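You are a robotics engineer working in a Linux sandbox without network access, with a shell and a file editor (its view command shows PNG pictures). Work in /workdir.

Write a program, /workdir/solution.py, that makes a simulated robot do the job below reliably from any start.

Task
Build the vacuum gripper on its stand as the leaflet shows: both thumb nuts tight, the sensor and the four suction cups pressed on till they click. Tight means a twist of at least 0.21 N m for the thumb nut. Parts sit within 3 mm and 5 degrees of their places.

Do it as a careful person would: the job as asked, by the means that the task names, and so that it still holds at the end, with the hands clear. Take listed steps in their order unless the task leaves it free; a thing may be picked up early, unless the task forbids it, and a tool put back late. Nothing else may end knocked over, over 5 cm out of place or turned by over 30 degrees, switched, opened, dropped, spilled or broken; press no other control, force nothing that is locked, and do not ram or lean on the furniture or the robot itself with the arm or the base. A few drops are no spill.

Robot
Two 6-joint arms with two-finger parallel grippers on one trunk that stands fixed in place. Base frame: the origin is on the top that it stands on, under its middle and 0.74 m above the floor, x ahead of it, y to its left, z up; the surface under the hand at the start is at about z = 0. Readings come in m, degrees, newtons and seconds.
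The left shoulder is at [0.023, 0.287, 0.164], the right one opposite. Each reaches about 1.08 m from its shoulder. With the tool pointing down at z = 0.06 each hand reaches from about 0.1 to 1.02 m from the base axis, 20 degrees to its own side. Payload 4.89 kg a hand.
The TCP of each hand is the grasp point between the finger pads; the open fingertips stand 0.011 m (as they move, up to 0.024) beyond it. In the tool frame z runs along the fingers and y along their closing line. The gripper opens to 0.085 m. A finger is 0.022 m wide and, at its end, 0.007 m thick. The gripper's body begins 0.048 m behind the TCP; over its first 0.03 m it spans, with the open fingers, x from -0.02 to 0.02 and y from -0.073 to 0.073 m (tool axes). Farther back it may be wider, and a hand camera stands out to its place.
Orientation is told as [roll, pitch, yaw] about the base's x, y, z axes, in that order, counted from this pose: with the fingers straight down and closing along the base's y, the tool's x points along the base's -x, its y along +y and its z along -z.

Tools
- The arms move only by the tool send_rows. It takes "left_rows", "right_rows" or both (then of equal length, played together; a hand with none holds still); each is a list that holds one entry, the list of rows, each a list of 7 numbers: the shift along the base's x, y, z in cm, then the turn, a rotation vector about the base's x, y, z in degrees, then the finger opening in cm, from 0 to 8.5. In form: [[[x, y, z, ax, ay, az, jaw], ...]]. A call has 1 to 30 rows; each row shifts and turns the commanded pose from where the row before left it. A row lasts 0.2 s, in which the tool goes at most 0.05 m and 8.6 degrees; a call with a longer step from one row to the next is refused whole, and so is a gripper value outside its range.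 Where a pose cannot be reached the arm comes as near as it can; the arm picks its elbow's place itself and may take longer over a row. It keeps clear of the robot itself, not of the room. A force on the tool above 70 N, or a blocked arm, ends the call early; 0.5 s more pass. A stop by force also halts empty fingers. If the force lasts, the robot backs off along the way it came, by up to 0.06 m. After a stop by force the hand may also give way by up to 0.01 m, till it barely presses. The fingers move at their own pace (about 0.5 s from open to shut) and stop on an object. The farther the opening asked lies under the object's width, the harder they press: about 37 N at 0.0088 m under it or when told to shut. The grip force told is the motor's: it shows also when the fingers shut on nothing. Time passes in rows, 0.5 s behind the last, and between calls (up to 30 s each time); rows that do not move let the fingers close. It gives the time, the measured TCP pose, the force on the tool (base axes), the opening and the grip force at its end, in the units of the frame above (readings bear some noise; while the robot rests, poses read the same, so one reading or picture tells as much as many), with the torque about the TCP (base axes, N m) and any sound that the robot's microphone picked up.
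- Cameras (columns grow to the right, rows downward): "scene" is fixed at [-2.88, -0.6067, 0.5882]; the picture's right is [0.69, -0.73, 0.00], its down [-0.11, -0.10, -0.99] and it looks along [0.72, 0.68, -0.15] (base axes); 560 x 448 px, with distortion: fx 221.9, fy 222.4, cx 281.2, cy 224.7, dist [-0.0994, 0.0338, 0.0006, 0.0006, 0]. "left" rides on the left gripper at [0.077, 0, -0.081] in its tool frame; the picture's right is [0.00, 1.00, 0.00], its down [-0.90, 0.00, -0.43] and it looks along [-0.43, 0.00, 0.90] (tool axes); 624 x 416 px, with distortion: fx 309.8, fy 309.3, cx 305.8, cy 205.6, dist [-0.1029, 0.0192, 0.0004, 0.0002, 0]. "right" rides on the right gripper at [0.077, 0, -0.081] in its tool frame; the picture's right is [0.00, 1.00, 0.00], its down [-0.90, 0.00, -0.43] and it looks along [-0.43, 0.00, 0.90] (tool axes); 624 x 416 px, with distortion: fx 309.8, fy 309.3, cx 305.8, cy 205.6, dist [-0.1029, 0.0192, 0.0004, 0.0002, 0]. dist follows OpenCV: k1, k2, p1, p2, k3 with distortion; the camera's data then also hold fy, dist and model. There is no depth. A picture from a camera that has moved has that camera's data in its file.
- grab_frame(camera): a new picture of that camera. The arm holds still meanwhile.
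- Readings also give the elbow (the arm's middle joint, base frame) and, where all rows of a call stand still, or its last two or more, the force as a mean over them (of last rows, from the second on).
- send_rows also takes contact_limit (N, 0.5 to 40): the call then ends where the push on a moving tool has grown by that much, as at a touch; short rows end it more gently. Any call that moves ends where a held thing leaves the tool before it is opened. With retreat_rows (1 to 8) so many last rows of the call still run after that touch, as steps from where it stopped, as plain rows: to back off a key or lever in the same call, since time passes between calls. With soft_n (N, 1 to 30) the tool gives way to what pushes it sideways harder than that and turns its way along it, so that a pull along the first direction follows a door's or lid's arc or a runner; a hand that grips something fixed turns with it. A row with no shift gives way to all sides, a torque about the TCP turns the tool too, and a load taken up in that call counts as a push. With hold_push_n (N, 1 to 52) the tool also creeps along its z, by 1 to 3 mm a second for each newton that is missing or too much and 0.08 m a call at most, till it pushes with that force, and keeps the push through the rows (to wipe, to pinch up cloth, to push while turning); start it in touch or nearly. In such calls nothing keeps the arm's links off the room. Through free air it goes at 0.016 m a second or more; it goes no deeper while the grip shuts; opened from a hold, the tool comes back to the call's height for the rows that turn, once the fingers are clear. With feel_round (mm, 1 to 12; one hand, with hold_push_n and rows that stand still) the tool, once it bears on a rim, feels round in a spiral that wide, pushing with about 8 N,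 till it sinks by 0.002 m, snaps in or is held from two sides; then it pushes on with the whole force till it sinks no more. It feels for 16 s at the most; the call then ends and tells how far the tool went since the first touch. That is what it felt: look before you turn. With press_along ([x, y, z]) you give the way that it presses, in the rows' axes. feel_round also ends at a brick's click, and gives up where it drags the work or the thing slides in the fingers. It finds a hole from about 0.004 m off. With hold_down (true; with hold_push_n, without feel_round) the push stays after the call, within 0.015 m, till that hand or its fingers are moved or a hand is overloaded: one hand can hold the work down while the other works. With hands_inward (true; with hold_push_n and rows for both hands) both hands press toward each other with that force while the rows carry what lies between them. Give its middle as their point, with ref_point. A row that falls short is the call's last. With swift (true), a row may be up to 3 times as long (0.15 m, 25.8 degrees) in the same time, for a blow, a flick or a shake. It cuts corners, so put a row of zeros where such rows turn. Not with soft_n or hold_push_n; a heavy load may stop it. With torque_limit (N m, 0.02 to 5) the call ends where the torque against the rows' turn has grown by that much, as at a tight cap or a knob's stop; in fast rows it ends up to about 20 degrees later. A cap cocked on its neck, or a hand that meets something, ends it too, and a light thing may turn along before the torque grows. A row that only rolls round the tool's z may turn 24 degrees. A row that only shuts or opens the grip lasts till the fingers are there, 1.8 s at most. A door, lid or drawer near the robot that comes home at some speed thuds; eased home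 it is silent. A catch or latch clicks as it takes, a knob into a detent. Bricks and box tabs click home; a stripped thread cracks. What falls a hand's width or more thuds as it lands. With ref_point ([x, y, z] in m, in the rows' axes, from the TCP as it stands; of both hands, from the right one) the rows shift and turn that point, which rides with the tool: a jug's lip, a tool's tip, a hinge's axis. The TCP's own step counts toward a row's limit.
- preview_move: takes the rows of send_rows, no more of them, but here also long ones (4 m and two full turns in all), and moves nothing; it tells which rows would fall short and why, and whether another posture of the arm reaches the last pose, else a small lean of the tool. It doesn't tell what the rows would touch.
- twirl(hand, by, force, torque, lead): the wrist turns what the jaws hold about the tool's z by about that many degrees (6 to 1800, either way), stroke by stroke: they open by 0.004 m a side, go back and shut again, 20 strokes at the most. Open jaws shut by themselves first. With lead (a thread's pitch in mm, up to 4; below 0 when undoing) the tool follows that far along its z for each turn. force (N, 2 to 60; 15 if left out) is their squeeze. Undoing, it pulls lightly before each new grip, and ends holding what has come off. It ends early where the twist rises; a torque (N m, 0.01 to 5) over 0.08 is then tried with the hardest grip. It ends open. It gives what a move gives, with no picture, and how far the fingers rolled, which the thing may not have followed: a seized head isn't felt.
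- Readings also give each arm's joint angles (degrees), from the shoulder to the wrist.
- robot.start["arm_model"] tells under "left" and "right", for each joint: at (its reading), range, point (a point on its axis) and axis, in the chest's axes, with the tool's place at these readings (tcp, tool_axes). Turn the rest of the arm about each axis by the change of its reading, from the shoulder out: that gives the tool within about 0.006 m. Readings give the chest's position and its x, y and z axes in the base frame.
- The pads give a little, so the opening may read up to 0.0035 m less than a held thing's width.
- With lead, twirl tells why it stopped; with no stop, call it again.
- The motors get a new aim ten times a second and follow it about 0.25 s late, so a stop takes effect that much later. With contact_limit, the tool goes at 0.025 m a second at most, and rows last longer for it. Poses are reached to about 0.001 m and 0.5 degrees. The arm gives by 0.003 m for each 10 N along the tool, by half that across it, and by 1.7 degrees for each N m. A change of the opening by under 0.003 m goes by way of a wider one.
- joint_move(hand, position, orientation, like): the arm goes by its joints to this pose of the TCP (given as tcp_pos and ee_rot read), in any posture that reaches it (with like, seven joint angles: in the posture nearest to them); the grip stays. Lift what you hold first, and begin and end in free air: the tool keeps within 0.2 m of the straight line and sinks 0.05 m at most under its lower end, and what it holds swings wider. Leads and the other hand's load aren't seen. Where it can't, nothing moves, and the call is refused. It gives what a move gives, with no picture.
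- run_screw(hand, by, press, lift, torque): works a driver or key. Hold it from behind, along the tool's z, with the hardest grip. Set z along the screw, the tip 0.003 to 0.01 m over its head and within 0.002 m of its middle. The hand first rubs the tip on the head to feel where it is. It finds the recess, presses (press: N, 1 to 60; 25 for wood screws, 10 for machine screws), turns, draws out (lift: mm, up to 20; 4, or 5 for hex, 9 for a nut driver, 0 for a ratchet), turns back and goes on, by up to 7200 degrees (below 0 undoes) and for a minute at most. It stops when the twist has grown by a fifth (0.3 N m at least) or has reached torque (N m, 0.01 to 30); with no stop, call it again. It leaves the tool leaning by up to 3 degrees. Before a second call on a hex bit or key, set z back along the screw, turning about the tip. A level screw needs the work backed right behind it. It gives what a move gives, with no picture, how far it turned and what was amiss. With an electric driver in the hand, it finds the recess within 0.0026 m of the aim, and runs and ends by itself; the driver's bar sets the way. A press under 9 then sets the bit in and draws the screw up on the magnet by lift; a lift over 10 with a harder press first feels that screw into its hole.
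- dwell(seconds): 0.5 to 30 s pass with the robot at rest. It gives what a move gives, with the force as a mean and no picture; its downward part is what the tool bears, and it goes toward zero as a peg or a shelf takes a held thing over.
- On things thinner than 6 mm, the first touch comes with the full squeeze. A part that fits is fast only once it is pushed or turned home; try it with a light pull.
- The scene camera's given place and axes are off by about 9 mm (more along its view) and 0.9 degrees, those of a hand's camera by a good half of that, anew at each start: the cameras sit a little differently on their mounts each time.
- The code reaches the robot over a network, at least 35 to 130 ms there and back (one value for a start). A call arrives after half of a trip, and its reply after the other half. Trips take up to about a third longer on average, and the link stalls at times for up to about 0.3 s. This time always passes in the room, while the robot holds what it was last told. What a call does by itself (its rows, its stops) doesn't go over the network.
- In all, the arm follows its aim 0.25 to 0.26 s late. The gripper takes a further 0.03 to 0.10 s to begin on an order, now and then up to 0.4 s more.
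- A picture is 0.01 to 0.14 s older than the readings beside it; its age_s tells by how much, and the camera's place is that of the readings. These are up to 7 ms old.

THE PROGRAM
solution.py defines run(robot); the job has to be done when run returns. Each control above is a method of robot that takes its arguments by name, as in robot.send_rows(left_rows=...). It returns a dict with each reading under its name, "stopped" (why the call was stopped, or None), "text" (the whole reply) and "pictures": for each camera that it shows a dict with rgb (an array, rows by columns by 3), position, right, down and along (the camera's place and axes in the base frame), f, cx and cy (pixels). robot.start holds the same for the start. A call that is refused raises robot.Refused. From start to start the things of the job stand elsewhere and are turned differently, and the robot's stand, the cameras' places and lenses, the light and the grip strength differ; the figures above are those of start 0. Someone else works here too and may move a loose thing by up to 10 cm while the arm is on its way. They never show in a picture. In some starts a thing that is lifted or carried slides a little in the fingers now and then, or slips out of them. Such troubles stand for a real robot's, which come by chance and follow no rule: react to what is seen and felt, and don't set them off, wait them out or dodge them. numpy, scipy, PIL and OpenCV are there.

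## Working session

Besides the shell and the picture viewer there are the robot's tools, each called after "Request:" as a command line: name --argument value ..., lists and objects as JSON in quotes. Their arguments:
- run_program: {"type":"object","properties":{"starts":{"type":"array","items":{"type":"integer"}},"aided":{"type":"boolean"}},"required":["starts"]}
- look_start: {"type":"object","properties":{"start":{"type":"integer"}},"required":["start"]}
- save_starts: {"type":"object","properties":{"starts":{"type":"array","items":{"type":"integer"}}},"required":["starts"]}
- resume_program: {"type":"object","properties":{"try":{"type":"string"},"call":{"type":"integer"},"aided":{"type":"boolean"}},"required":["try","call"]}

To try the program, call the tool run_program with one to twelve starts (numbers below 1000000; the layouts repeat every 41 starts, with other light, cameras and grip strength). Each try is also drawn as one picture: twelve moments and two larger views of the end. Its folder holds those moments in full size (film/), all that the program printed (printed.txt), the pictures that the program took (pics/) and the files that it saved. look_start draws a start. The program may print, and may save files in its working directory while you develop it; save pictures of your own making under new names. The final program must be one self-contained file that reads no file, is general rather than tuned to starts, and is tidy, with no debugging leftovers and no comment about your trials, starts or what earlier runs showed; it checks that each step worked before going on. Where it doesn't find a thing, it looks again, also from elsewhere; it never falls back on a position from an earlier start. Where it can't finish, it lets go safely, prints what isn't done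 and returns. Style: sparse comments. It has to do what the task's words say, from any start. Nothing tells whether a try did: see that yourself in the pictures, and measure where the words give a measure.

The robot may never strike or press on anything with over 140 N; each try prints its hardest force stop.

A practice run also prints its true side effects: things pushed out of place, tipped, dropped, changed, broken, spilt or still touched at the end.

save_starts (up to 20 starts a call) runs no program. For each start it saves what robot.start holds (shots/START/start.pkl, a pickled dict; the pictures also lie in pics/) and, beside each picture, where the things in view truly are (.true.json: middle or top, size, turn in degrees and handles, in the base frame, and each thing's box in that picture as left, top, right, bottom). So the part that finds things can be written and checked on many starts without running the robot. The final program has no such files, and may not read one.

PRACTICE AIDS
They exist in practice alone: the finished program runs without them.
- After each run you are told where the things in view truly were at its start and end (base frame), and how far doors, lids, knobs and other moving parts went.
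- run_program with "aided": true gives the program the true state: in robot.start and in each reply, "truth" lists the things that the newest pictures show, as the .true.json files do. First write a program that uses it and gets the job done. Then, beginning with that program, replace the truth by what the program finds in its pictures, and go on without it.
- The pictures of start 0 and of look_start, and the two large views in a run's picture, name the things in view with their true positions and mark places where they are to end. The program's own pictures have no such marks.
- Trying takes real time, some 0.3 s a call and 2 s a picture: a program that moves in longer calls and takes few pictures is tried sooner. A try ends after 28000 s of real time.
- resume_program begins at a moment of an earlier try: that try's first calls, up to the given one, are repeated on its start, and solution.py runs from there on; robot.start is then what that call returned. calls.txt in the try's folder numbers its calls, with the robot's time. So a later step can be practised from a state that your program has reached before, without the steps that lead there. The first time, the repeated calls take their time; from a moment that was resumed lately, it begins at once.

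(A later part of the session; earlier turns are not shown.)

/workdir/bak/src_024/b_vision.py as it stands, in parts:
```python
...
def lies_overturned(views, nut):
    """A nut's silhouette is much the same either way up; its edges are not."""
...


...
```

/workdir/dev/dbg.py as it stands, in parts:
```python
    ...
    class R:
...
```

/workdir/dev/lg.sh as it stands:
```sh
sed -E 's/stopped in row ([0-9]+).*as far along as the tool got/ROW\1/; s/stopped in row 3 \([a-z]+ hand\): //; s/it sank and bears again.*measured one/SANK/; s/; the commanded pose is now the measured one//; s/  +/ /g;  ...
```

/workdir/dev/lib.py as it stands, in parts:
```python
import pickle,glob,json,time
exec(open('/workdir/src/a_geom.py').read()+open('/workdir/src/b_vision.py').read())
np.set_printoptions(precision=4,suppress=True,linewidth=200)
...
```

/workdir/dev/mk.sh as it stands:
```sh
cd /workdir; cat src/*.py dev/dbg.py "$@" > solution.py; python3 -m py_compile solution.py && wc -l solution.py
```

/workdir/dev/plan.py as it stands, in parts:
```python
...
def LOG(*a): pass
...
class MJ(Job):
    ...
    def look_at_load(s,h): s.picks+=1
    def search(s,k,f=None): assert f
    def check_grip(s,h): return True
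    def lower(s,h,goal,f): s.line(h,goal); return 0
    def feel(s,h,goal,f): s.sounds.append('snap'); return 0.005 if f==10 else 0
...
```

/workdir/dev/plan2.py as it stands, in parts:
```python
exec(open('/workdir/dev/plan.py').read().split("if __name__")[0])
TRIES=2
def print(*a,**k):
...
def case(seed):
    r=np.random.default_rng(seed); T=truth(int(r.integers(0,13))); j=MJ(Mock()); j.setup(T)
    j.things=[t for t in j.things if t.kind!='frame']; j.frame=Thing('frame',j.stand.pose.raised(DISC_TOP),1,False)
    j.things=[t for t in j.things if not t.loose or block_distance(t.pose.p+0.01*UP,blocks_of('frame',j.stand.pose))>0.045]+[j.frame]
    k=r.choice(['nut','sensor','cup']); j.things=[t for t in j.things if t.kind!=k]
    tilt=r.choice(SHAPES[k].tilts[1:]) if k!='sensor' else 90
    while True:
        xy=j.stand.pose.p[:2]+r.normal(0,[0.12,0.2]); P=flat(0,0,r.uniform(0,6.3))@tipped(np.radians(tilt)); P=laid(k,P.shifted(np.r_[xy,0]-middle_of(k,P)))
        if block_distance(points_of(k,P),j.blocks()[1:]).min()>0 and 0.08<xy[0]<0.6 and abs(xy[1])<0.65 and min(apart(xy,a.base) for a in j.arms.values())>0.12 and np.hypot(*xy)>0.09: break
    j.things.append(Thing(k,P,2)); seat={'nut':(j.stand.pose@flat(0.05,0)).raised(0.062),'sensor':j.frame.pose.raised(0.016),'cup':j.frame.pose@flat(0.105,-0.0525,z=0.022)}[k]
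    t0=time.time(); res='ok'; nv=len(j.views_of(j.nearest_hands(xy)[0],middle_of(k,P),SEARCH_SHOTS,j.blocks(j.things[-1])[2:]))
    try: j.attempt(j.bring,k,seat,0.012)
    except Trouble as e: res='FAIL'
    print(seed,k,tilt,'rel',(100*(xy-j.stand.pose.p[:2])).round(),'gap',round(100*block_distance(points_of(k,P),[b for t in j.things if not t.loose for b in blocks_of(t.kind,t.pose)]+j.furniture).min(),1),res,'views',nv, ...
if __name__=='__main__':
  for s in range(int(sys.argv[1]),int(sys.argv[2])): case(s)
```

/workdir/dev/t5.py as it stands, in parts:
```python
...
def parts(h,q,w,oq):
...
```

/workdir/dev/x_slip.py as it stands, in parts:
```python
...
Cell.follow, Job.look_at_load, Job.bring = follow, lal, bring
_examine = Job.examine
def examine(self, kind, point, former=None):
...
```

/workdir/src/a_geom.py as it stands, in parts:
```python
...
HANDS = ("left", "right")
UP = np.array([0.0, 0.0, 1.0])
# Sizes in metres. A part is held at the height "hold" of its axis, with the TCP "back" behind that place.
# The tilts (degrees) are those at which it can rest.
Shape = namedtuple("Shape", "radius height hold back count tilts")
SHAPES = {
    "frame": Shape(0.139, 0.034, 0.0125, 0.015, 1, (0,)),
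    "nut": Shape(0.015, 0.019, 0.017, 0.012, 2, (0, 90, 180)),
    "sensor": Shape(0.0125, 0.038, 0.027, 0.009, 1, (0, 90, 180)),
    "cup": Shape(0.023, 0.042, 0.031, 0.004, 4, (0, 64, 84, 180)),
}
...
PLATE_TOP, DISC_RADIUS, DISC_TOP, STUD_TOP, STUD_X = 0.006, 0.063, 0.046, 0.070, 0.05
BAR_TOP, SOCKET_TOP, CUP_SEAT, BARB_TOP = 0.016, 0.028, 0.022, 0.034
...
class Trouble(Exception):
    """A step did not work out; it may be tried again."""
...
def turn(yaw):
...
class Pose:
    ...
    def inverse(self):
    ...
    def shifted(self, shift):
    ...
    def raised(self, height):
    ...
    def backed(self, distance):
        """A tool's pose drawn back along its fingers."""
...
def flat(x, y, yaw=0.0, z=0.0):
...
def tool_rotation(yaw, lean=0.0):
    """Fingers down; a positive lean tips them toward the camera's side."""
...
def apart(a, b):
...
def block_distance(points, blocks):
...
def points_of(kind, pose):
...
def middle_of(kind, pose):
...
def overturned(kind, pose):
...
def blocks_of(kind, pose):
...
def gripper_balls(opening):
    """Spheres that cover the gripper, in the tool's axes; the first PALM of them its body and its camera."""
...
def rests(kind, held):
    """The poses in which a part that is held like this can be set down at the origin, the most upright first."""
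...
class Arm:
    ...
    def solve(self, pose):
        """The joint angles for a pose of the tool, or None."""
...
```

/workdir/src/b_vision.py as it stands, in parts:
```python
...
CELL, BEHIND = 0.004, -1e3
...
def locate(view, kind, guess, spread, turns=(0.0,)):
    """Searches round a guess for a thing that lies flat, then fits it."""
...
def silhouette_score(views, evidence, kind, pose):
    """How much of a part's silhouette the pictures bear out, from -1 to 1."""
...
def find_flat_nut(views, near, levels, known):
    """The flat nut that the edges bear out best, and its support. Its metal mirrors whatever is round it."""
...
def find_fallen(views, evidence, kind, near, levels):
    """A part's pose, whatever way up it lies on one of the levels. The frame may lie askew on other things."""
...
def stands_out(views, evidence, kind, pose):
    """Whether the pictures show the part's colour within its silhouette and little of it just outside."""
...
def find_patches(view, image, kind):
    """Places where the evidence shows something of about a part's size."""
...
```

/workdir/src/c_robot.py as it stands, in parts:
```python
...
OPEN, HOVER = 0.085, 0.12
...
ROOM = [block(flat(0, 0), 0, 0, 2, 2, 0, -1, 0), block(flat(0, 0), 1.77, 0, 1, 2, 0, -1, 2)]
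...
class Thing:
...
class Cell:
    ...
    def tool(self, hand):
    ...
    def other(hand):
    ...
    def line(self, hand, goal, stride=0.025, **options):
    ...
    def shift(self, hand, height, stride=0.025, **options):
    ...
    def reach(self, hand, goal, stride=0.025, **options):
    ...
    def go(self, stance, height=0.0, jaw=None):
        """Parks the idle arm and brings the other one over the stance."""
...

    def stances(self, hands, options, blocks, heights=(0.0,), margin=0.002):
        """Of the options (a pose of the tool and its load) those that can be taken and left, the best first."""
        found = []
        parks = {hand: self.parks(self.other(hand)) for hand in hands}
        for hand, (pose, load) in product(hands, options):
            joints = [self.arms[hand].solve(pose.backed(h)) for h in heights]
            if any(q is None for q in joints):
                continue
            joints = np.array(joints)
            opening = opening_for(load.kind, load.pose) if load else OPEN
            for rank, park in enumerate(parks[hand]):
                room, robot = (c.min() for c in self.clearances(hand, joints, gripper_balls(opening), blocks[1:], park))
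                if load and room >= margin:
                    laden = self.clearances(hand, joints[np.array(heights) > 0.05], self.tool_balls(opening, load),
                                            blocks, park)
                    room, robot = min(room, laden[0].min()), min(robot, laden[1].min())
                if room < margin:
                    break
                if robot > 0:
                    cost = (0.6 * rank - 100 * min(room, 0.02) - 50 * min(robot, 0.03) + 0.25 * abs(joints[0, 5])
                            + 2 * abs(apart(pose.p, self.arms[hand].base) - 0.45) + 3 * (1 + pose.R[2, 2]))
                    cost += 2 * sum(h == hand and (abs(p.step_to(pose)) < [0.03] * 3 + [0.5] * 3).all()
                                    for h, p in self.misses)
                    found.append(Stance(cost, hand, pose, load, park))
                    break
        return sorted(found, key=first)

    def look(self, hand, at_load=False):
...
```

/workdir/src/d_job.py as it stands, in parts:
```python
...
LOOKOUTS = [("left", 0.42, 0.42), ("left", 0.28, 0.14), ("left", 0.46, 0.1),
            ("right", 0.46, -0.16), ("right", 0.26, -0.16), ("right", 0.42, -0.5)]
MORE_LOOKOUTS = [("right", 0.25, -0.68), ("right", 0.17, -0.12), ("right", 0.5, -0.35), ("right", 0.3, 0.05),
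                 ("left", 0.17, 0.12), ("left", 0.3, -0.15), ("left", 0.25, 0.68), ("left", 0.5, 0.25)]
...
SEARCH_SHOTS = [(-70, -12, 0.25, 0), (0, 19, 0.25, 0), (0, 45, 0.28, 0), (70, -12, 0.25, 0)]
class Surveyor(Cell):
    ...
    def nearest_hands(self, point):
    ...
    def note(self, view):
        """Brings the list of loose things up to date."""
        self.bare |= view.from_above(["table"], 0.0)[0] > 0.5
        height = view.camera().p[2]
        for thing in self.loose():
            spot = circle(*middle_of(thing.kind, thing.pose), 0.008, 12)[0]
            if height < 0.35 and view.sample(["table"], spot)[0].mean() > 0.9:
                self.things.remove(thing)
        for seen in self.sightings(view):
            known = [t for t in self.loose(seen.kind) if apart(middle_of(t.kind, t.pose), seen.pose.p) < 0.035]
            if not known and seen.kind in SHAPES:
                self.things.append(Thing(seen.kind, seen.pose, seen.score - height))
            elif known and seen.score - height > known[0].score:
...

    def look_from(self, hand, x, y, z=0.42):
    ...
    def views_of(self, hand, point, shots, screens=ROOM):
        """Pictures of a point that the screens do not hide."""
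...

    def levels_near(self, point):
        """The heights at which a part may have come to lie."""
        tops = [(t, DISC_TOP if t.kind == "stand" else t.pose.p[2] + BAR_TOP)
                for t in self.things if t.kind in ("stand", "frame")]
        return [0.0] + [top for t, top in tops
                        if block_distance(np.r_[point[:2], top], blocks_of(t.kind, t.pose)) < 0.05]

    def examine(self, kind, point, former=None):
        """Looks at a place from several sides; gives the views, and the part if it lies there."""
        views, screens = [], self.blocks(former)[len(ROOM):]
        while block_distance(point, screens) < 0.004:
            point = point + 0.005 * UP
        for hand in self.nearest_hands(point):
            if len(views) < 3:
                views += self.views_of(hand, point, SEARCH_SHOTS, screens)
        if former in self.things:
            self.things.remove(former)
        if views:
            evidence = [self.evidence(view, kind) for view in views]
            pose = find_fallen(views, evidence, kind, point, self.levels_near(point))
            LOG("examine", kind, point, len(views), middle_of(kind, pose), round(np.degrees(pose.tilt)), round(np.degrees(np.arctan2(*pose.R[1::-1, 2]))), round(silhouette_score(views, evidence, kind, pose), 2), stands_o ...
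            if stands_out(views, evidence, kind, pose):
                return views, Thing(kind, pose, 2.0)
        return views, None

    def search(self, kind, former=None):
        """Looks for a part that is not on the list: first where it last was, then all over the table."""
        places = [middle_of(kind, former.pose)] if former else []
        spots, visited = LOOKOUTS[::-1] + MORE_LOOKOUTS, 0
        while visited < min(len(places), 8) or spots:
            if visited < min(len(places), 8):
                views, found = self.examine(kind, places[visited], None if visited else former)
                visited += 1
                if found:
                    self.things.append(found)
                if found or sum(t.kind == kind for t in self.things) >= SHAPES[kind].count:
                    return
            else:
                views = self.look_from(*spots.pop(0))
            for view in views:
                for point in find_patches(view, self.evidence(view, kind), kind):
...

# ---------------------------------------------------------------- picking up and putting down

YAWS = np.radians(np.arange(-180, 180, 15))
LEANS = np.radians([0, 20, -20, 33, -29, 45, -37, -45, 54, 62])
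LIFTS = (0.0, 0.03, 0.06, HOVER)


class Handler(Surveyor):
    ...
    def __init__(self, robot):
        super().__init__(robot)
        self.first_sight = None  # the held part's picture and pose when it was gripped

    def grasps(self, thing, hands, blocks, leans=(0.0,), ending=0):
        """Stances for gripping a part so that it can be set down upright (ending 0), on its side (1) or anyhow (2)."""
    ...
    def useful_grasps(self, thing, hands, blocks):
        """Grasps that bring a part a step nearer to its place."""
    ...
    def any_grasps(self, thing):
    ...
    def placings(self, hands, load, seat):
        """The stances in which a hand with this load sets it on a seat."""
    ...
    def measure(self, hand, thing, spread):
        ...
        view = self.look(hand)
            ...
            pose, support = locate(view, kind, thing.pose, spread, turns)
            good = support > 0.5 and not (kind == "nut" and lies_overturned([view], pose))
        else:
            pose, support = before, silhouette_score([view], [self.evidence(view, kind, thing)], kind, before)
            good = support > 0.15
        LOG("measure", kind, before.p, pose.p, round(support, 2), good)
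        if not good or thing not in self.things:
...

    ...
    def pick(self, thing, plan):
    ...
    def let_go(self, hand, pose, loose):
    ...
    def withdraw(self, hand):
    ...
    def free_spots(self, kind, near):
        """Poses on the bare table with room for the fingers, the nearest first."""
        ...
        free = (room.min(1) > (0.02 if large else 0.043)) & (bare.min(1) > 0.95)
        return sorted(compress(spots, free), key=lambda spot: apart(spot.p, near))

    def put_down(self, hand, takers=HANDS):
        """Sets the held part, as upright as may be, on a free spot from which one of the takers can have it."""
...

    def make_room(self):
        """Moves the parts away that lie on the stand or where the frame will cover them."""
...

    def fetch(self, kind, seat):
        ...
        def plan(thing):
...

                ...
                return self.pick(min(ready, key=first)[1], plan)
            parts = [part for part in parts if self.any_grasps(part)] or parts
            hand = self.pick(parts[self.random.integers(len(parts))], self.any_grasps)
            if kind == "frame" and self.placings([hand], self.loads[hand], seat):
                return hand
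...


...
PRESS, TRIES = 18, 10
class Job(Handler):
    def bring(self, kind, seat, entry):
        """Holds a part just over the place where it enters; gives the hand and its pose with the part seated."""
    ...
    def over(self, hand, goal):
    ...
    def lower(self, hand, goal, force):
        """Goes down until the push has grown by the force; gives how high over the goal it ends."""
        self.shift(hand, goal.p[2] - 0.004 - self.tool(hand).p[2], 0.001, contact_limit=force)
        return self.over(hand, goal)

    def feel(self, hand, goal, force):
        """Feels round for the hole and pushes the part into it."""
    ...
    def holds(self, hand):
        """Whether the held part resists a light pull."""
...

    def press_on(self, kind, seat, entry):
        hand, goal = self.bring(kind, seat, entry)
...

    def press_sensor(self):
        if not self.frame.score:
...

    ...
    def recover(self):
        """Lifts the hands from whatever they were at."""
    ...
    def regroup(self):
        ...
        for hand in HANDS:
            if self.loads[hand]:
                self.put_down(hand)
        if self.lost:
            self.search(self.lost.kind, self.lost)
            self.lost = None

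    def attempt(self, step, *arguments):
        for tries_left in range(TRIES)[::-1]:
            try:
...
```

```bash
cd /workdir && cat > dev/ed.py <<'E'
def sub(f,a,b,n=1):
    s=open(f).read(); assert s.count(a)==n,(f,a,s.count(a)); open(f,'w').write(s.replace(a,b))
def between(f,a,b,new):
    s=open(f).read(); assert s.count(a)==1,(a,s.count(a)); i=s.index(a); j=s.index(b,i); open(f,'w').write(s[:i]+new+s[j:])
A,B,C,D=('/workdir/src/a_geom.py','/workdir/src/b_vision.py','/workdir/src/c_robot.py','/workdir/src/d_job.py')
E
python3 - <<'E'
exec(open('/workdir/dev/ed.py').read())
sub(A,'"nut": Shape(0.015, 0.019, 0.017, 0.012, 2, (0, 90, 180))','"nut": Shape(0.015, 0.019, 0.017, 0.012, 2, (90,))')
sub(A,"# The tilts (degrees) are those at which it can rest.","# Its silhouette is looked for at the tilts (degrees).")
sub(C,"heights=(0.0,), margin=0.002):","heights=(0.0,), margin=0.002, jaw=OPEN):")
sub(C,"if load else OPEN\n","if load else jaw\n")
sub(D,"""            if height < 0.35 and view.sample""","""            if height < 0.35 and thing.pose.upright and view.sample""")
between(D,"    def levels_near(self, point):","# ---------------------------------------------------------------- picking",'''    def levels_near(self, point):
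        """The heights at which a part may have come to lie."""
        tops = {"stand": (PLATE_TOP, DISC_TOP), "frame": (BAR_TOP, CUP_SEAT + 0.001)}
        return [0.0] + [t.pose.p[2] + top for t in self.things for top in tops.get(t.kind, ())
                        if block_distance(np.r_[point[:2], t.pose.p[2] + top], blocks_of(t.kind, t.pose)) < 0.05]

    def examine(self, kind, point, former=None):
        """Looks at a place from several sides; gives the views, and the part's pose if it lies there."""
        views, screens = [], self.blocks(former)[len(ROOM):]
        while block_distance(point, screens) < 0.004:
            point = point + 0.005 * UP
        for hand in self.nearest_hands(point):
            if len(views) < 3:
                views += self.views_of(hand, point, SEARCH_SHOTS, screens)
        if former in self.things:
            self.things.remove(former)
        if not views:
            return views, None
        evidence = [self.evidence(view, kind) for view in views]
        pose = find_fallen(views, evidence, kind, point, self.levels_near(point))
        found = stands_out(views, evidence, kind, pose)
        LOG("examine", kind, point, len(views), middle_of(kind, pose), round(np.degrees(pose.tilt)), round(np.degrees(np.arctan2(*pose.R[1::-1, 2]))), round(np.degrees(pose.yaw)), round(silhouette_score(views, evidence, kind, pose), 2), found)
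        if kind == "nut":
            near = middle_of(kind, pose) if found else point
            lying, support = find_flat_nut(views, near, self.levels_near(near), screens)
            LOG("   flat", middle_of(kind, lying), round(np.degrees(lying.tilt)), round(support, 2))
            if support > 0.58:
                return views, lying
        return views, pose if found else None

    def search(self, kind, former=None):
        """Looks for a part that is not on the list: where it last was, all over the table, then on the stand."""
        places = [middle_of(kind, former.pose)] if former else []
        queue, spots = list(places), LOOKOUTS[::-1] + MORE_LOOKOUTS
        on_stand = [self.stand.pose([x, 0, DISC_TOP]) for x in (0, -0.09, 0.09)]
        while queue or on_stand:
            if spots and not queue:
                views = self.look_from(*spots.pop(0))
            else:
                views, pose = self.examine(kind, (queue or on_stand).pop(0), former)
                if pose:
                    self.things.append(Thing(kind, pose, 2.0))
                if pose or sum(t.kind == kind for t in self.things) >= SHAPES[kind].count:
                    return
            for view in views:
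                for point in find_patches(view, self.evidence(view, kind), kind):
                    if len(places) < 8 and all(apart(point, place) > 0.035 for place in places):
                        places.append(point)
                        queue.append(point)


''')
sub(D,"""            good = support > 0.5 and not (kind == "nut" and lies_overturned([view], pose))
        else:
            pose, support = before, silhouette_score([view], [self.evidence(view, kind, thing)], kind, before)
            good = support > 0.15
""","""            good = support > max(0.5, locate(view, kind, overturned(kind, pose), 0.006)[1] if kind == "nut" else 0)
        else:
            pose, support = before, silhouette_score([view], [self.evidence(view, kind, thing).clip(0)], kind, before)
            good = support > 0.2
""")
sub(D,"""        self.first_sight = None  # the held part's picture and pose when it was gripped
""","""        self.first_sight = None  # the held part's picture and pose when it was gripped
        self.used_spots = []
""")
sub(D,"""        return sorted(compress(spots, free), key=lambda spot: apart(spot.p, near))
""","""        return sorted(compress(spots, free),
                      key=lambda spot: apart(spot.p, near) + 0.1 * sum(apart(spot.p, p) < 0.05 for p in self.used_spots))
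""")
between(D,"    def put_down(self, hand, takers=HANDS):","    def make_room(self):",'''    def resting_stances(self, hand, takers):
        """Stances that set the held part on a free spot, as upright as may be and ready for one of the takers."""
        load = self.loads[hand]
        kind = load.kind
        blocks = self.blocks(extra=[Thing("frame", self.stand.pose.raised(DISC_TOP))] * (kind != "frame"))
        for rest, spot in product(rests(kind, load.pose), self.free_spots(kind, self.tool(hand).p)[:150]):
            twists = [0.0] if rest.upright else [-0.25, 0.25]
            for stance in self.placings([hand], load, spot @ rest)[:1 if rest.upright else 6]:
                own = spot.inverse() @ stance.pose @ load.pose
                if not takers or all(self.useful_grasps(Thing(kind, spot @ flat(0, 0, twist) @ own), takers, blocks)
                                     for twist in twists):
                    yield spot.p, stance
                    break

    def put_down(self, hand, takers=HANDS):
        load = self.loads[hand]
        for spot, stance in self.resting_stances(hand, takers):
            self.used_spots.append(spot)
            self.go(stance, HOVER)
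            self.note(self.look(hand))
            if any(apart(other.p, spot) < CELL for other in self.free_spots(load.kind, spot)):
                break
        else:
            raise Trouble(f"no free spot for the {load.kind}")
        self.reach(hand, stance.pose.raised(0.04))
        self.shift(hand, -0.046, 0.002, contact_limit=4)
        LOG("put", load.kind, round(np.degrees((stance.pose @ load.pose).tilt)), 180 - round(np.degrees(stance.pose.tilt)), spot, round(1e3 * (self.tool(hand).p[2] - stance.pose.p[2]), 1), self.state["stopped"])
        thing = self.let_go(hand, stance.pose @ load.pose, loose=True)
        if not thing.pose.upright:
            self.search(load.kind, thing)

    def pushes(self, thing):
        """Stances from which the shut fingers can push a part toward free ground, each with its stroke."""
        middle, points = middle_of(thing.kind, thing.pose), points_of(thing.kind, thing.pose)
        blocks, fractions = self.blocks(thing), np.linspace(0, 1, 5)
        strokes = [turn(yaw)[:, 0] * STROKE for yaw in YAWS]
        rooms = [block_distance(middle + fractions[:, None] * stroke, blocks[1:]) for stroke in strokes]
        for room, stroke in sorted(zip(rooms, strokes), key=lambda way: -way[0][-1]):
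            if room.min() < min(room[0], SHAPES[thing.kind].radius) - 0.003:
                continue
            behind = middle - stroke / STROKE * (((middle - points) @ stroke).max() / STROKE + 0.014)
            options = [(Pose([*behind[:2], points[:, 2].min() + z], tool_rotation(yaw, lean)).backed(0.018), None)
                       for z, yaw, lean in product((0.015, 0.023), YAWS[::2], LEANS)]
            for stance in self.stances(HANDS, options, self.blocks(), LIFTS, jaw=0):
                way = [(stance.pose.shifted(f * stroke), None) for f in fractions]
                if sum(s.park is stance.park for s in self.stances([stance.hand], way, blocks, jaw=0)) == len(way):
                    yield stance, stroke

    def push_out(self, thing):
        """Pushes a part out of a corner in which it cannot be gripped."""
        for stance, stroke in self.pushes(thing):
            LOG("push", thing.kind, middle_of(thing.kind, thing.pose), stroke, 180 - round(np.degrees(stance.pose.tilt)))
            self.misses.append((stance.hand, stance.pose))
            self.go(stance, HOVER, 0)
            self.lost = thing
            self.reach(stance.hand, stance.pose.backed(0.04))
            self.reach(stance.hand, stance.pose, 0.005, contact_limit=6)
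            self.line(stance.hand, stance.pose.shifted(stroke), 0.003, contact_limit=6)
            thing.pose = thing.pose.shifted(0.8 * (self.tool(stance.hand).p - stance.pose.p))
            self.reach(stance.hand, stance.pose, 0.01)
            self.withdraw(stance.hand)
            self.lost = None
            return self.search(thing.kind, thing)
        self.lost = thing
        raise Trouble(f"the {thing.kind} cannot be reached")

''')
sub(D,"LIFTS = (0.0, 0.03, 0.06, HOVER)\n","LIFTS = (0.0, 0.03, 0.06, HOVER)\nSTROKE = 0.06\n")
sub(D,"""            parts = [part for part in parts if self.any_grasps(part)] or parts
            hand = self.pick(parts[self.random.integers(len(parts))], self.any_grasps)
""","""            self.random.shuffle(parts)
            part = next((part for part in parts if self.any_grasps(part)), None)
            if part is None:
                self.push_out(parts[0])
                continue
            hand = self.pick(part, self.any_grasps)
""")
sub(D,"""        self.shift(hand, goal.p[2] - 0.004 - self.tool(hand).p[2], 0.001, contact_limit=force)
""","""        self.shift(hand, goal.p[2] - 0.003 - 0.0003 * force - self.tool(hand).p[2], 0.001, contact_limit=force)
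""")
between(D,"    def press_on(self, kind, seat, entry):","    def press_sensor(self):",'''    def clicked(self):
        heard = " ".join(self.sounds)
        return heard.rfind("snap") > heard.rfind("pop")

    def press_on(self, kind, seat, entry):
        hand, goal = self.bring(kind, seat, entry)
        self.sounds.clear()
        if self.lower(hand, goal, 5) > 0.004 and not self.clicked():
            self.feel(hand, goal, 10)
        if not self.clicked():
            self.lower(hand, goal, PRESS)
        home = self.over(hand, goal) < 0.002
        if not (home and self.clicked()):
            if not ((home or self.clicked()) and self.holds(hand)):
                raise Trouble(f"the {kind} did not click home")
            self.lower(hand, goal, 10)
        self.let_go(hand, seat, loose=False)

''')
sub(D,"""                if self.loads[hand]:
                    self.put_down(hand)
        self.recover()
""","""                if self.loads[hand]:
                    self.put_down(hand, takers=())
            with suppress(Trouble):
                if self.loads[hand]:
                    self.shift(hand, -self.tool(hand).p[2], 0.004, contact_limit=4)
                    self.let_go(hand, self.tool(hand) @ self.loads[hand].pose, loose=True)
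        self.recover()
""")
sub('/workdir/dev/plan.py',"def search(s,k,f=None): assert f","def search(s,k,f=None): assert f\n    def push_out(s,t): s.tr.append('push'); Job.push_out(s,t)")
E
(timeout 560 python3 dev/plan2.py 0 35 > /tmp/p2a.txt 2>&1 &  timeout 560 python3 dev/plan2.py 35 70 > /tmp/p2b.txt 2>&1; wait); cat /tmp/p2a.txt /tmp/p2b.txt | grep -c " ok"; cat /tmp/p2a.txt /tmp/p2b.txt | grep -v " ok .*\[\]" | cut -c1-220
```

```text
3
Traceback (most recent call last):
  File "/workdir/dev/plan2.py", line 20, in <module>
    for s in range(int(sys.argv[1]),int(sys.argv[2])): case(s)
                                                       ~~~~^^^
  File "/workdir/dev/plan2.py", line 10, in case
    tilt=r.choice(SHAPES[k].tilts[1:]) if k!='sensor' else 90
         ~~~~~~~~^^^^^^^^^^^^^^^^^^^^^
  File "numpy/random/_generator.pyx", line 869, in numpy.random._generator.Generator.choice
ValueError: a cannot be empty unless no samples are taken
Traceback (most recent call last):
  File "/workdir/dev/plan2.py", line 20, in <module>
    for s in range(int(sys.argv[1]),int(sys.argv[2])): case(s)
                                                       ~~~~^^^
  File "/workdir/dev/plan2.py", line 10, in case
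    tilt=r.choice(SHAPES[k].tilts[1:]) if k!='sensor' else 90
         ~~~~~~~~^^^^^^^^^^^^^^^^^^^^^
  File "numpy/random/_generator.pyx", line 869, in numpy.random._generator.Generator.choice
ValueError: a cannot be empty unless no samples are taken
```

```bash
cd /workdir && python3 - <<'E'
exec(open('/workdir/dev/ed.py').read())
P='/workdir/dev/plan2.py'
sub(P,"r.choice(SHAPES[k].tilts[1:]) if","r.choice({'nut':(90,180),'cup':(64,84,180)}[k]) if")
sub(P,"r.normal(0,[0.12,0.2])","r.normal(0,[0.12,0.2] if seed<1000 else [0.06,0.09])")
sub(P,"    while True:\n","    if seed>=1000 and r.random()<0.3: tilt=0\n    while True:\n")
E
(timeout 570 python3 dev/plan2.py 0 50 > /tmp/p2a.txt 2>&1 &  timeout 570 python3 dev/plan2.py 1000 1040 > /tmp/p2b.txt 2>&1; wait); for f in a b; do wc -l /tmp/p2$f.txt;  grep -v " ok .*\[\]" /tmp/p2$f.txt| cut -c1-220; done
```

```text
50 /tmp/p2a.txt
3 nut 90 rel [  5. -11.] gap 1.6 FAIL views 2 picks 0 cpu 35 ['push', 'the nut cannot be reached']
28 cup 64 rel [-4. 14.] gap 1.1 ok views 4 picks 3 cpu 28 ['push']
34 nut 90 rel [  2. -12.] gap 1.6 ok views 3 picks 3 cpu 17 ['push']
46 cup 64 rel [-3. 15.] gap 0.6 ok views 4 picks 3 cpu 32 ['push']
39 /tmp/p2b.txt
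1002 sensor 90 rel [8. 1.] gap 0.8 ok views 4 picks 3 cpu 5 ['push']
1004 nut 0 rel [ 0. 11.] gap 1.2 FAIL views 1 picks 0 cpu 31 ['push', 'the nut cannot be reached']
1005 nut 0 rel [-1.  9.] gap 0.1 FAIL views 1 picks 0 cpu 34 ['push', 'the nut cannot be reached']
1015 sensor 90 rel [ 2. 10.] gap 0.9 FAIL views 1 picks 0 cpu 47 ['push', 'the sensor cannot be reached']
1020 sensor 0 rel [-7. -6.] gap 1.3 FAIL views 4 picks 0 cpu 70 ['push', 'the sensor cannot be reached']
1022 nut 90 rel [ 6. -4.] gap 0.0 FAIL views 4 picks 0 cpu 36 ['push', 'the nut cannot be reached']
1026 nut 0 rel [-6. -3.] gap 0.1 FAIL views 4 picks 0 cpu 39 ['push', 'the nut cannot be reached']
1032 cup 84 rel [ 3. 12.] gap 0.5 ok views 2 picks 3 cpu 24 ['push']
1033 cup 84 rel [-0. -9.] gap 0.0 FAIL views 0 picks 0 cpu 41 ['push', 'the cup cannot be reached']
1034 cup 0 rel [-3. 10.] gap 0.4 FAIL views 2 picks 0 cpu 51 ['push', 'the cup cannot be reached']
1037 nut 180 rel [6. 6.] gap 0.0 FAIL views 4 picks 0 cpu 36 ['push', 'the nut cannot be reached']
```

```bash
cd /workdir && cat > dev/t15.py <<'E'
src=open('/workdir/dev/plan2.py').read().split("if __name__=='__main__'")[0].replace("    t0=time.time(); res='ok'","    return j\n    t0=time.time(); res='ok'")
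exec(src)
from collections import Counter
for s in sys.argv[1:]:
    j=case(int(s)); t=j.things[-1]; middle,points=middle_of(t.kind,t.pose),points_of(t.kind,t.pose); blocks=j.blocks(t); fr=np.linspace(0,1,5)
    print(s,t.kind,'stand',j.stand.pose.p,'local',j.stand.pose.inverse()(middle))
    for yaw in YAWS:
        stroke=turn(yaw)[:,0]*STROKE; room=block_distance(middle+fr[:,None]*stroke,blocks[1:])
        if room.min()<min(room[0],SHAPES[t.kind].radius)-0.003: continue
        behind = middle - stroke / STROKE * (((middle - points) @ stroke).max() / STROKE + 0.014)
        c=Counter(); gb=gripper_balls(0)
        for z,y,l in product((0.015,0.023),YAWS[::2],np.r_[LEANS,np.radians([70,-55,-65])]):
            P=Pose([*behind[:2],points[:,2].min()+z],tool_rotation(y,l)).backed(0.018)
            a=min((block_distance(P.backed(h)(gb[:,:3]),j.blocks()[1:])-gb[:,3]).min() for h in LIFTS)
            if a<0.002: continue
            c['start']+=1
            if min((block_distance(P.shifted(f*stroke)(gb[:,:3]),blocks[1:])-gb[:,3]).min() for f in fr[:3])>0.002: c['half']+=1
            if min((block_distance(P.shifted(f*stroke)(gb[:,:3]),blocks[1:])-gb[:,3]).min() for f in fr)<0.002: continue
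            c['stroke']+=1
            if any(a.solve(P) is not None and a.solve(P.backed(0.12)) is not None for a in j.arms.values()): c['ik']+=1
            if j.stances(HANDS,[(P,None)],j.blocks(),LIFTS,jaw=0): c['ok',round(np.degrees(l))]+=1
        if c: print('   ',round(np.degrees(yaw)),dict(c))
E
python3 dev/t15.py 3 1022 1026 1037 1020 1004 1034
```

```text
3 nut stand [ 0.295 -0.2    0.   ] local [-0.114 -0.05   0.015]
    -180 {'start': 41, 'half': 1, 'stroke': 1, 'ik': 1, ('ok', -37): 1}
    -165 {'start': 27}
    -150 {'start': 5}
    -135 {'start': 14}
    -120 {'start': 14}
    15 {'start': 11}
    30 {'start': 6}
    45 {'start': 3}
    60 {'start': 3}
    75 {'start': 4}
    165 {'start': 45}
1022 nut stand [0.295 0.1   0.   ] local [-0.036 -0.059  0.015]
    75 {'start': 4}
1026 nut stand [ 0.295 -0.1    0.   ] local [-0.035  0.064  0.009]
    90 {'start': 9}
1037 nut stand [0.295 0.05  0.   ] local [ 0.058 -0.065  0.01 ]
    -90 {'start': 1}
    -75 {'start': 1}
1020 sensor stand [0.295 0.1   0.   ] local [-0.056  0.073  0.019]
    -75 {'start': 5, 'half': 5, 'stroke': 3, 'ik': 3, ('ok', 33): 1, ('ok', -37): 1, ('ok', 45): 1}
    -60 {'start': 15, 'half': 14, 'stroke': 3, 'ik': 3, ('ok', -37): 1, ('ok', 33): 1, ('ok', 45): 1}
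    -45 {'start': 3, 'half': 3}
    75 {'start': 8}
    90 {'start': 3}
1004 nut stand [0.295 0.15  0.   ] local [ 0.106 -0.003  0.009]
    -180 {'start': 1, 'half': 1, 'stroke': 1, 'ik': 1}
    -165 {'start': 5, 'half': 1}
    -15 {'start': 5, 'half': 1}
    0 {'start': 1, 'half': 1, 'stroke': 1}
1034 cup stand [ 0.295 -0.1    0.   ] local [0.096 0.029 0.021]
    0 {'start': 27, 'half': 3}
    15 {'start': 26}
    30 {'start': 26}
    45 {'start': 7}
    60 {'start': 2}
```

```bash
cd /workdir && python3 - <<'E'
exec(open('/workdir/dev/ed.py').read())
sub(D,"""        strokes = [turn(yaw)[:, 0] * STROKE for yaw in YAWS]
        rooms = [block_distance(middle + fractions[:, None] * stroke, blocks[1:]) for stroke in strokes]
        for room, stroke in sorted(zip(rooms, strokes), key=lambda way: -way[0][-1]):
            if room.min() < min(room[0], SHAPES[thing.kind].radius) - 0.003:
                continue
            behind = middle - stroke / STROKE * (((middle - points) @ stroke).max() / STROKE + 0.014)
""","""        ways = [(turn(yaw)[:, 0], length) for yaw in YAWS for length in (0.06, 0.025)]
        rooms = [block_distance(middle + fractions[:, None] * way * length, blocks[1:]) for way, length in ways]
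        for room, (way, length) in sorted(zip(rooms, ways), key=lambda pair: -pair[0][-1]):
            if room[-1] < room[0] or room.min() < min(room[0], SHAPES[thing.kind].radius) - 0.003:
                continue
            behind = middle - way * (((middle - points) @ way).max() + 0.013)
""")
sub(D,"""                way = [(stance.pose.shifted(f * stroke), None) for f in fractions]
                if sum(s.park is stance.park for s in self.stances([stance.hand], way, blocks, jaw=0)) == len(way):
                    yield stance, stroke
""","""                stroke = [(stance.pose.shifted(f * way * length), None) for f in fractions]
                if sum(s.park is stance.park for s in self.stances([stance.hand], stroke, blocks, jaw=0)) == len(stroke):
                    yield stance, way * length
""")
sub(D,"STROKE = 0.06\n","")
s=open('/workdir/dev/x_slip.py').read(); i=s.index('_examine = Job.examine')
open('/workdir/dev/x_slip.py','w').write(s[:i]); open('/workdir/dev/dbg.py','a').write(s[i:])
E
(timeout 280 python3 dev/plan.py 0 1 2 3 > /tmp/p2a.txt 2>&1 &  timeout 280 python3 dev/plan2.py 1031 1035 > /tmp/p2b.txt 2>&1; wait); cat /tmp/p2a.txt /tmp/p2b.txt | cut -c1-200; sh dev/mk.sh
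```

```text
Trying again: the sensor did not click home.
Trying again: the sensor did not click home.
Trying again: the sensor did not click home.
Trying again: the sensor did not click home.
Trying again: the sensor did not click home.
Trying again: the sensor did not click home.
Trying again: the sensor did not click home.
Trying again: the sensor did not click home.
Trying again: the sensor did not click home.
0 FAIL the sensor [('cup', [0.442, -0.288]), ('cup', [0.417, 0.077]), ('cup', [0.392, -0.022]), ('cup', [0.2, -0.054])] picks 16 rows 2251 cpu 63 ['the sensor did not click home']
Trying again: the sensor did not click home.
Trying again: the sensor did not click home.
Trying again: the sensor did not click home.
Trying again: the sensor did not click home.
Trying again: the sensor did not click home.
Trying again: the sensor did not click home.
Trying again: the sensor did not click home.
Trying again: the sensor did not click home.
Trying again: the sensor did not click home.
1 FAIL the sensor [('cup', [0.055, -0.219]), ('cup', [0.292, -0.464]), ('cup', [0.181, -0.047]), ('cup', [0.424, -0.163])] picks 15 rows 2128 cpu 49 ['the sensor did not click home']
Trying again: the sensor did not click home.
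Trying again: the sensor did not click home.
Trying again: the sensor did not click home.
Trying again: the sensor did not click home.
Trying again: the sensor did not click home.
Trying again: the sensor did not click home.
Trying again: the sensor did not click home.
Trying again: the sensor did not click home.
Trying again: the sensor did not click home.
2 FAIL the sensor [('cup', [0.276, -0.079]), ('cup', [0.481, -0.104]), ('cup', [0.441, 0.105]), ('cup', [0.173, -0.285])] picks 14 rows 2184 cpu 36 ['the sensor did not click home']
Trying again: the sensor did not click home.
Trying again: the sensor did not click home.
Trying again: the sensor did not click home.
Trying again: the sensor did not click home.
Trying again: the sensor did not click home.
Trying again: the sensor did not click home.
Trying again: the sensor did not click home.
Trying again: the sensor did not click home.
Trying again: the sensor did not click home.
3 FAIL the sensor [('cup', [0.347, -0.41]), ('cup', [0.165, -0.28]), ('cup', [0.088, -0.047]), ('cup', [0.266, -0.519])] picks 14 rows 2137 cpu 37 ['the sensor did not click home']
1031 cup 180 rel [ -1. -17.] gap 3.4 ok views 4 picks 3 cpu 19 []
1032 cup 84 rel [ 3. 12.] gap 0.5 FAIL views 2 picks 0 cpu 186 ['push', 'the cup cannot be reached']
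1766 solution.py
```

```bash
cd /workdir && python3 - <<'E'
exec(open('/workdir/dev/ed.py').read())
between(D,"    def pushes(self, thing):","    def push_out(self, thing):",'''    def pushes(self, thing):
        """Stances from which the shut fingers can push a part toward free ground, each with its stroke."""
        middle, points = middle_of(thing.kind, thing.pose), points_of(thing.kind, thing.pose)
        blocks, balls = self.blocks(thing), gripper_balls(0)
        tools = [Pose((points[:, 2].min() + z) * UP, tool_rotation(yaw, lean)).backed(0.018)
                 for z, yaw, lean in product((0.015, 0.023), YAWS[::2], LEANS)]
        centres = np.array([tool(balls[:, :3]) for tool in tools])
        ways = [np.linspace(0, length, 5)[:, None] * turn(yaw)[:, 0] for yaw in YAWS for length in (0.06, 0.025)]
        for way in sorted(ways, key=lambda way: -block_distance(middle + way[-1], blocks[1:])):
            room = block_distance(middle + way, blocks[1:])
            if room.min() < min(room[0], SHAPES[thing.kind].radius) - 0.003:
                continue
            ahead = way[-1] / np.linalg.norm(way[-1])
            behind = middle * [1, 1, 0] - ahead * (((middle - points) @ ahead).max() + 0.0145)
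            free = np.all([(block_distance(centres + behind + shift, blocks[1:]) - balls[:, 3]).min(1) > 0.001
                           for shift in way], 0)
            options = [(tool.shifted(behind), None) for tool in compress(tools, free)]
            for stance in self.stances(HANDS, options, self.blocks(), LIFTS, margin=0.001, jaw=0):
                if self.stances([stance.hand], [(stance.pose.shifted(way[-1]), None)], blocks, margin=0.001, jaw=0):
                    yield stance, way[-1]

''')
sub('/workdir/dev/plan.py',"s.line(h,goal); return 0","s.line(h,goal); s.sounds.append('snap'); return 0")
E
(timeout 400 python3 dev/plan.py 0 1 2 3 > /tmp/p2a.txt 2>&1 &  for s in 3 28 34 46 1002 1020 1032 1034 1015; do timeout 100 python3 dev/plan2.py $s $((s+1)); done > /tmp/p2b.txt 2>&1; wait); cat /tmp/p2a.txt /tmp/p2b.txt | cut -c1-200; sh dev/mk.sh
```

```text
0 ok picks 11 rows 1287 cpu 34 []
1 ok picks 11 rows 1177 cpu 25 []
2 ok picks 9 rows 1148 cpu 20 []
3 ok picks 11 rows 1205 cpu 35 []
3 nut 90 rel [  5. -11.] gap 1.6 ok views 2 picks 2 cpu 5 ['push']
28 cup 64 rel [-4. 14.] gap 1.1 ok views 4 picks 2 cpu 12 ['push']
34 nut 90 rel [  2. -12.] gap 1.6 ok views 3 picks 2 cpu 5 ['push']
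46 cup 64 rel [-3. 15.] gap 0.6 ok views 4 picks 3 cpu 19 ['push']
1002 sensor 90 rel [8. 1.] gap 0.8 ok views 4 picks 3 cpu 5 ['push']
1020 sensor 0 rel [-7. -6.] gap 1.3 ok views 4 picks 2 cpu 9 ['push']
1032 cup 84 rel [ 3. 12.] gap 0.5 ok views 2 picks 3 cpu 8 ['push']
1034 cup 0 rel [-3. 10.] gap 0.4 ok views 2 picks 2 cpu 11 ['push']
1015 sensor 90 rel [ 2. 10.] gap 0.9 ok views 1 picks 3 cpu 17 ['push', 'the sensor cannot be gripped as it is needed']
1770 solution.py
```

Request:
run_program --starts '[2,5,7,8]' --aided true

```text
start 2: the program ran to its end; ended at 825 s after 298 calls; force stops 0; side effects: none; picture: runs/025_start2/film.png
truly, at the start (base frame, m): gripper frame middle [0.287, 0.45, 0.017], turned 51.0 degrees; thumb nut middle [0.38, -0.253, 0.01], turned -38.0 degrees; carton sensor middle [0.455, -0.044, 0.019], turned -1.0 degrees; suction cup middle [0.276, -0.079, 0.021], turned -109.0 degrees; suction cup middle [0.481, -0.104, 0.021], turned -68.0 degrees; suction cup middle [0.441, 0.105, 0.021], turned -23.0 degrees; suction cup middle [0.173, -0.285, 0.021], turned -48.0 degrees; leaflet middle [0.591, 0.17, 0.133], turned -89.0 degrees; sensor rest middle [0.4, -0.16, 0.007], turned -90.0 degrees; parts bin middle [0.675, -0.36, 0.038], turned -92.0 degrees
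truly, at the end (base frame, m): gripper frame middle [0.296, 0.1, 0.063], turned -90.0 degrees; thumb nut middle [0.295, 0.15, 0.071], turned 163.0 degrees; thumb nut middle [0.295, 0.05, 0.071], turned 29.0 degrees; carton sensor middle [0.296, 0.1, 0.081], turned 6.0 degrees; suction cup middle [0.348, -0.005, 0.089], turned -154.0 degrees; suction cup middle [0.244, -0.005, 0.089], turned -54.0 degrees; suction cup middle [0.348, 0.205, 0.089], turned -37.0 degrees; suction cup middle [0.244, 0.205, 0.089], turned 28.0 degrees; leaflet middle [0.591, 0.17, 0.133], turned -89.0 degrees; sensor rest middle [0.4, -0.16, 0.007], turned -90.0 degrees
Trying again: the frame did not go over the studs.
The vacuum gripper is built.

start 5: the program ran to its end; ended at 778 s after 264 calls; force stops 0; side effects: none; picture: runs/025_start5/film.png
truly, at the start (base frame, m): gripper frame middle [0.275, 0.302, 0.017], turned -12.0 degrees; thumb nut middle [0.36, -0.115, 0.01], turned 109.0 degrees; carton sensor middle [0.363, -0.423, 0.019], turned 78.0 degrees; suction cup middle [0.242, -0.194, 0.021], turned 134.0 degrees; suction cup middle [0.251, -0.331, 0.021], turned -94.0 degrees; suction cup middle [0.411, 0.116, 0.021], turned -163.0 degrees; leaflet middle [0.644, 0.001, 0.133], turned -86.0 degrees; sensor rest middle [0.4, -0.21, 0.007], turned -90.0 degrees; parts bin middle [0.675, -0.41, 0.038], turned -92.0 degrees
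truly, at the end (base frame, m): gripper frame middle [0.294, 0.051, 0.063], turned -90.0 degrees; thumb nut middle [0.295, 0.0, 0.071], turned -86.0 degrees; thumb nut middle [0.295, 0.1, 0.071], turned 80.0 degrees; carton sensor middle [0.294, 0.051, 0.081], turned 168.0 degrees; suction cup middle [0.346, 0.156, 0.089], turned 149.0 degrees; suction cup middle [0.242, 0.156, 0.089], turned -73.0 degrees; suction cup middle [0.242, -0.054, 0.089], turned 7.0 degrees; suction cup middle [0.346, -0.054, 0.089], turned -178.0 degrees; sensor rest middle [0.4, -0.21, 0.007], turned -90.0 degrees; leaflet middle [0.644, 0.001, 0.133], turned -86.0 degrees
Trying again: the nut slipped out of the fingers.
The vacuum gripper is built.

start 7: the program ran to its end; ended at 861 s after 326 calls; force stops 0; side effects: none; picture: runs/025_start7/film.png
truly, at the start (base frame, m): gripper frame middle [0.272, 0.155, 0.017], turned 120.0 degrees; suction cup middle [0.36, -0.595, 0.021], turned 95.0 degrees; suction cup middle [0.477, -0.253, 0.021], turned -73.0 degrees; leaflet middle [0.538, 0.02, 0.133], turned -86.0 degrees; parts bin middle [0.675, -0.56, 0.038], turned -92.0 degrees; parts bin middle [0.675, -0.7, 0.038], turned -87.0 degrees; sensor rest middle [0.4, -0.36, 0.007], turned -90.0 degrees
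truly, at the end (base frame, m): gripper frame middle [0.294, -0.099, 0.063], turned 90.0 degrees; thumb nut middle [0.295, -0.05, 0.071], turned 137.0 degrees; thumb nut middle [0.295, -0.15, 0.071], turned 107.0 degrees; carton sensor middle [0.294, -0.099, 0.081], turned 163.0 degrees; suction cup middle [0.243, 0.006, 0.089], turned 94.0 degrees; suction cup middle [0.347, 0.005, 0.089], turned -146.0 degrees; suction cup middle [0.242, -0.204, 0.089], turned 17.0 degrees; suction cup middle [0.346, -0.205, 0.089], turned 169.0 degrees; leaflet middle [0.538, 0.02, 0.133], turned -86.0 degrees; sensor rest middle [0.4, -0.36, 0.007], turned -90.0 degrees
Trying again: the cup slipped out of the fingers.
Trying again: the cup does not lie as it did.
The vacuum gripper is built.

start 8: the program ran to its end; ended at 866 s after 328 calls; force stops 0; side effects: none; picture: runs/025_start8/film.png
truly, at the start (base frame, m): gripper frame middle [0.226, 0.186, 0.017], turned -28.0 degrees; thumb nut middle [0.235, -0.211, 0.01], turned -100.0 degrees; thumb nut middle [0.437, -0.104, 0.01], turned 177.0 degrees; carton sensor middle [0.306, -0.296, 0.019], turned -109.0 degrees; suction cup middle [0.147, -0.127, 0.021], turned 20.0 degrees; suction cup middle [0.416, -0.202, 0.021], turned 127.0 degrees; suction cup middle [0.309, -0.439, 0.021], turned 132.0 degrees; sensor rest middle [0.4, -0.36, 0.007], turned -90.0 degrees; parts bin middle [0.675, -0.56, 0.038], turned -92.0 degrees; leaflet middle [0.666, -0.056, 0.133], turned -92.0 degrees; parts bin middle [0.675, -0.7, 0.038], turned -87.0 degrees
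truly, at the end (base frame, m): gripper frame middle [0.295, -0.099, 0.063], turned -90.0 degrees; thumb nut middle [0.295, -0.05, 0.071], turned 12.0 degrees; thumb nut middle [0.295, -0.15, 0.071], turned -159.0 degrees; carton sensor middle [0.295, -0.1, 0.082], turned -47.0 degrees; suction cup middle [0.243, 0.006, 0.089], turned 62.0 degrees; suction cup middle [0.347, 0.006, 0.089], turned 154.0 degrees; suction cup middle [0.347, -0.204, 0.089], turned -174.0 degrees; suction cup middle [0.243, -0.204, 0.089], turned 107.0 degrees; leaflet middle [0.666, -0.056, 0.133], turned -92.0 degrees; sensor rest middle [0.4, -0.36, 0.007], turned -90.0 degrees
Trying again: the nut slipped out of the fingers.
The vacuum gripper is built.
```

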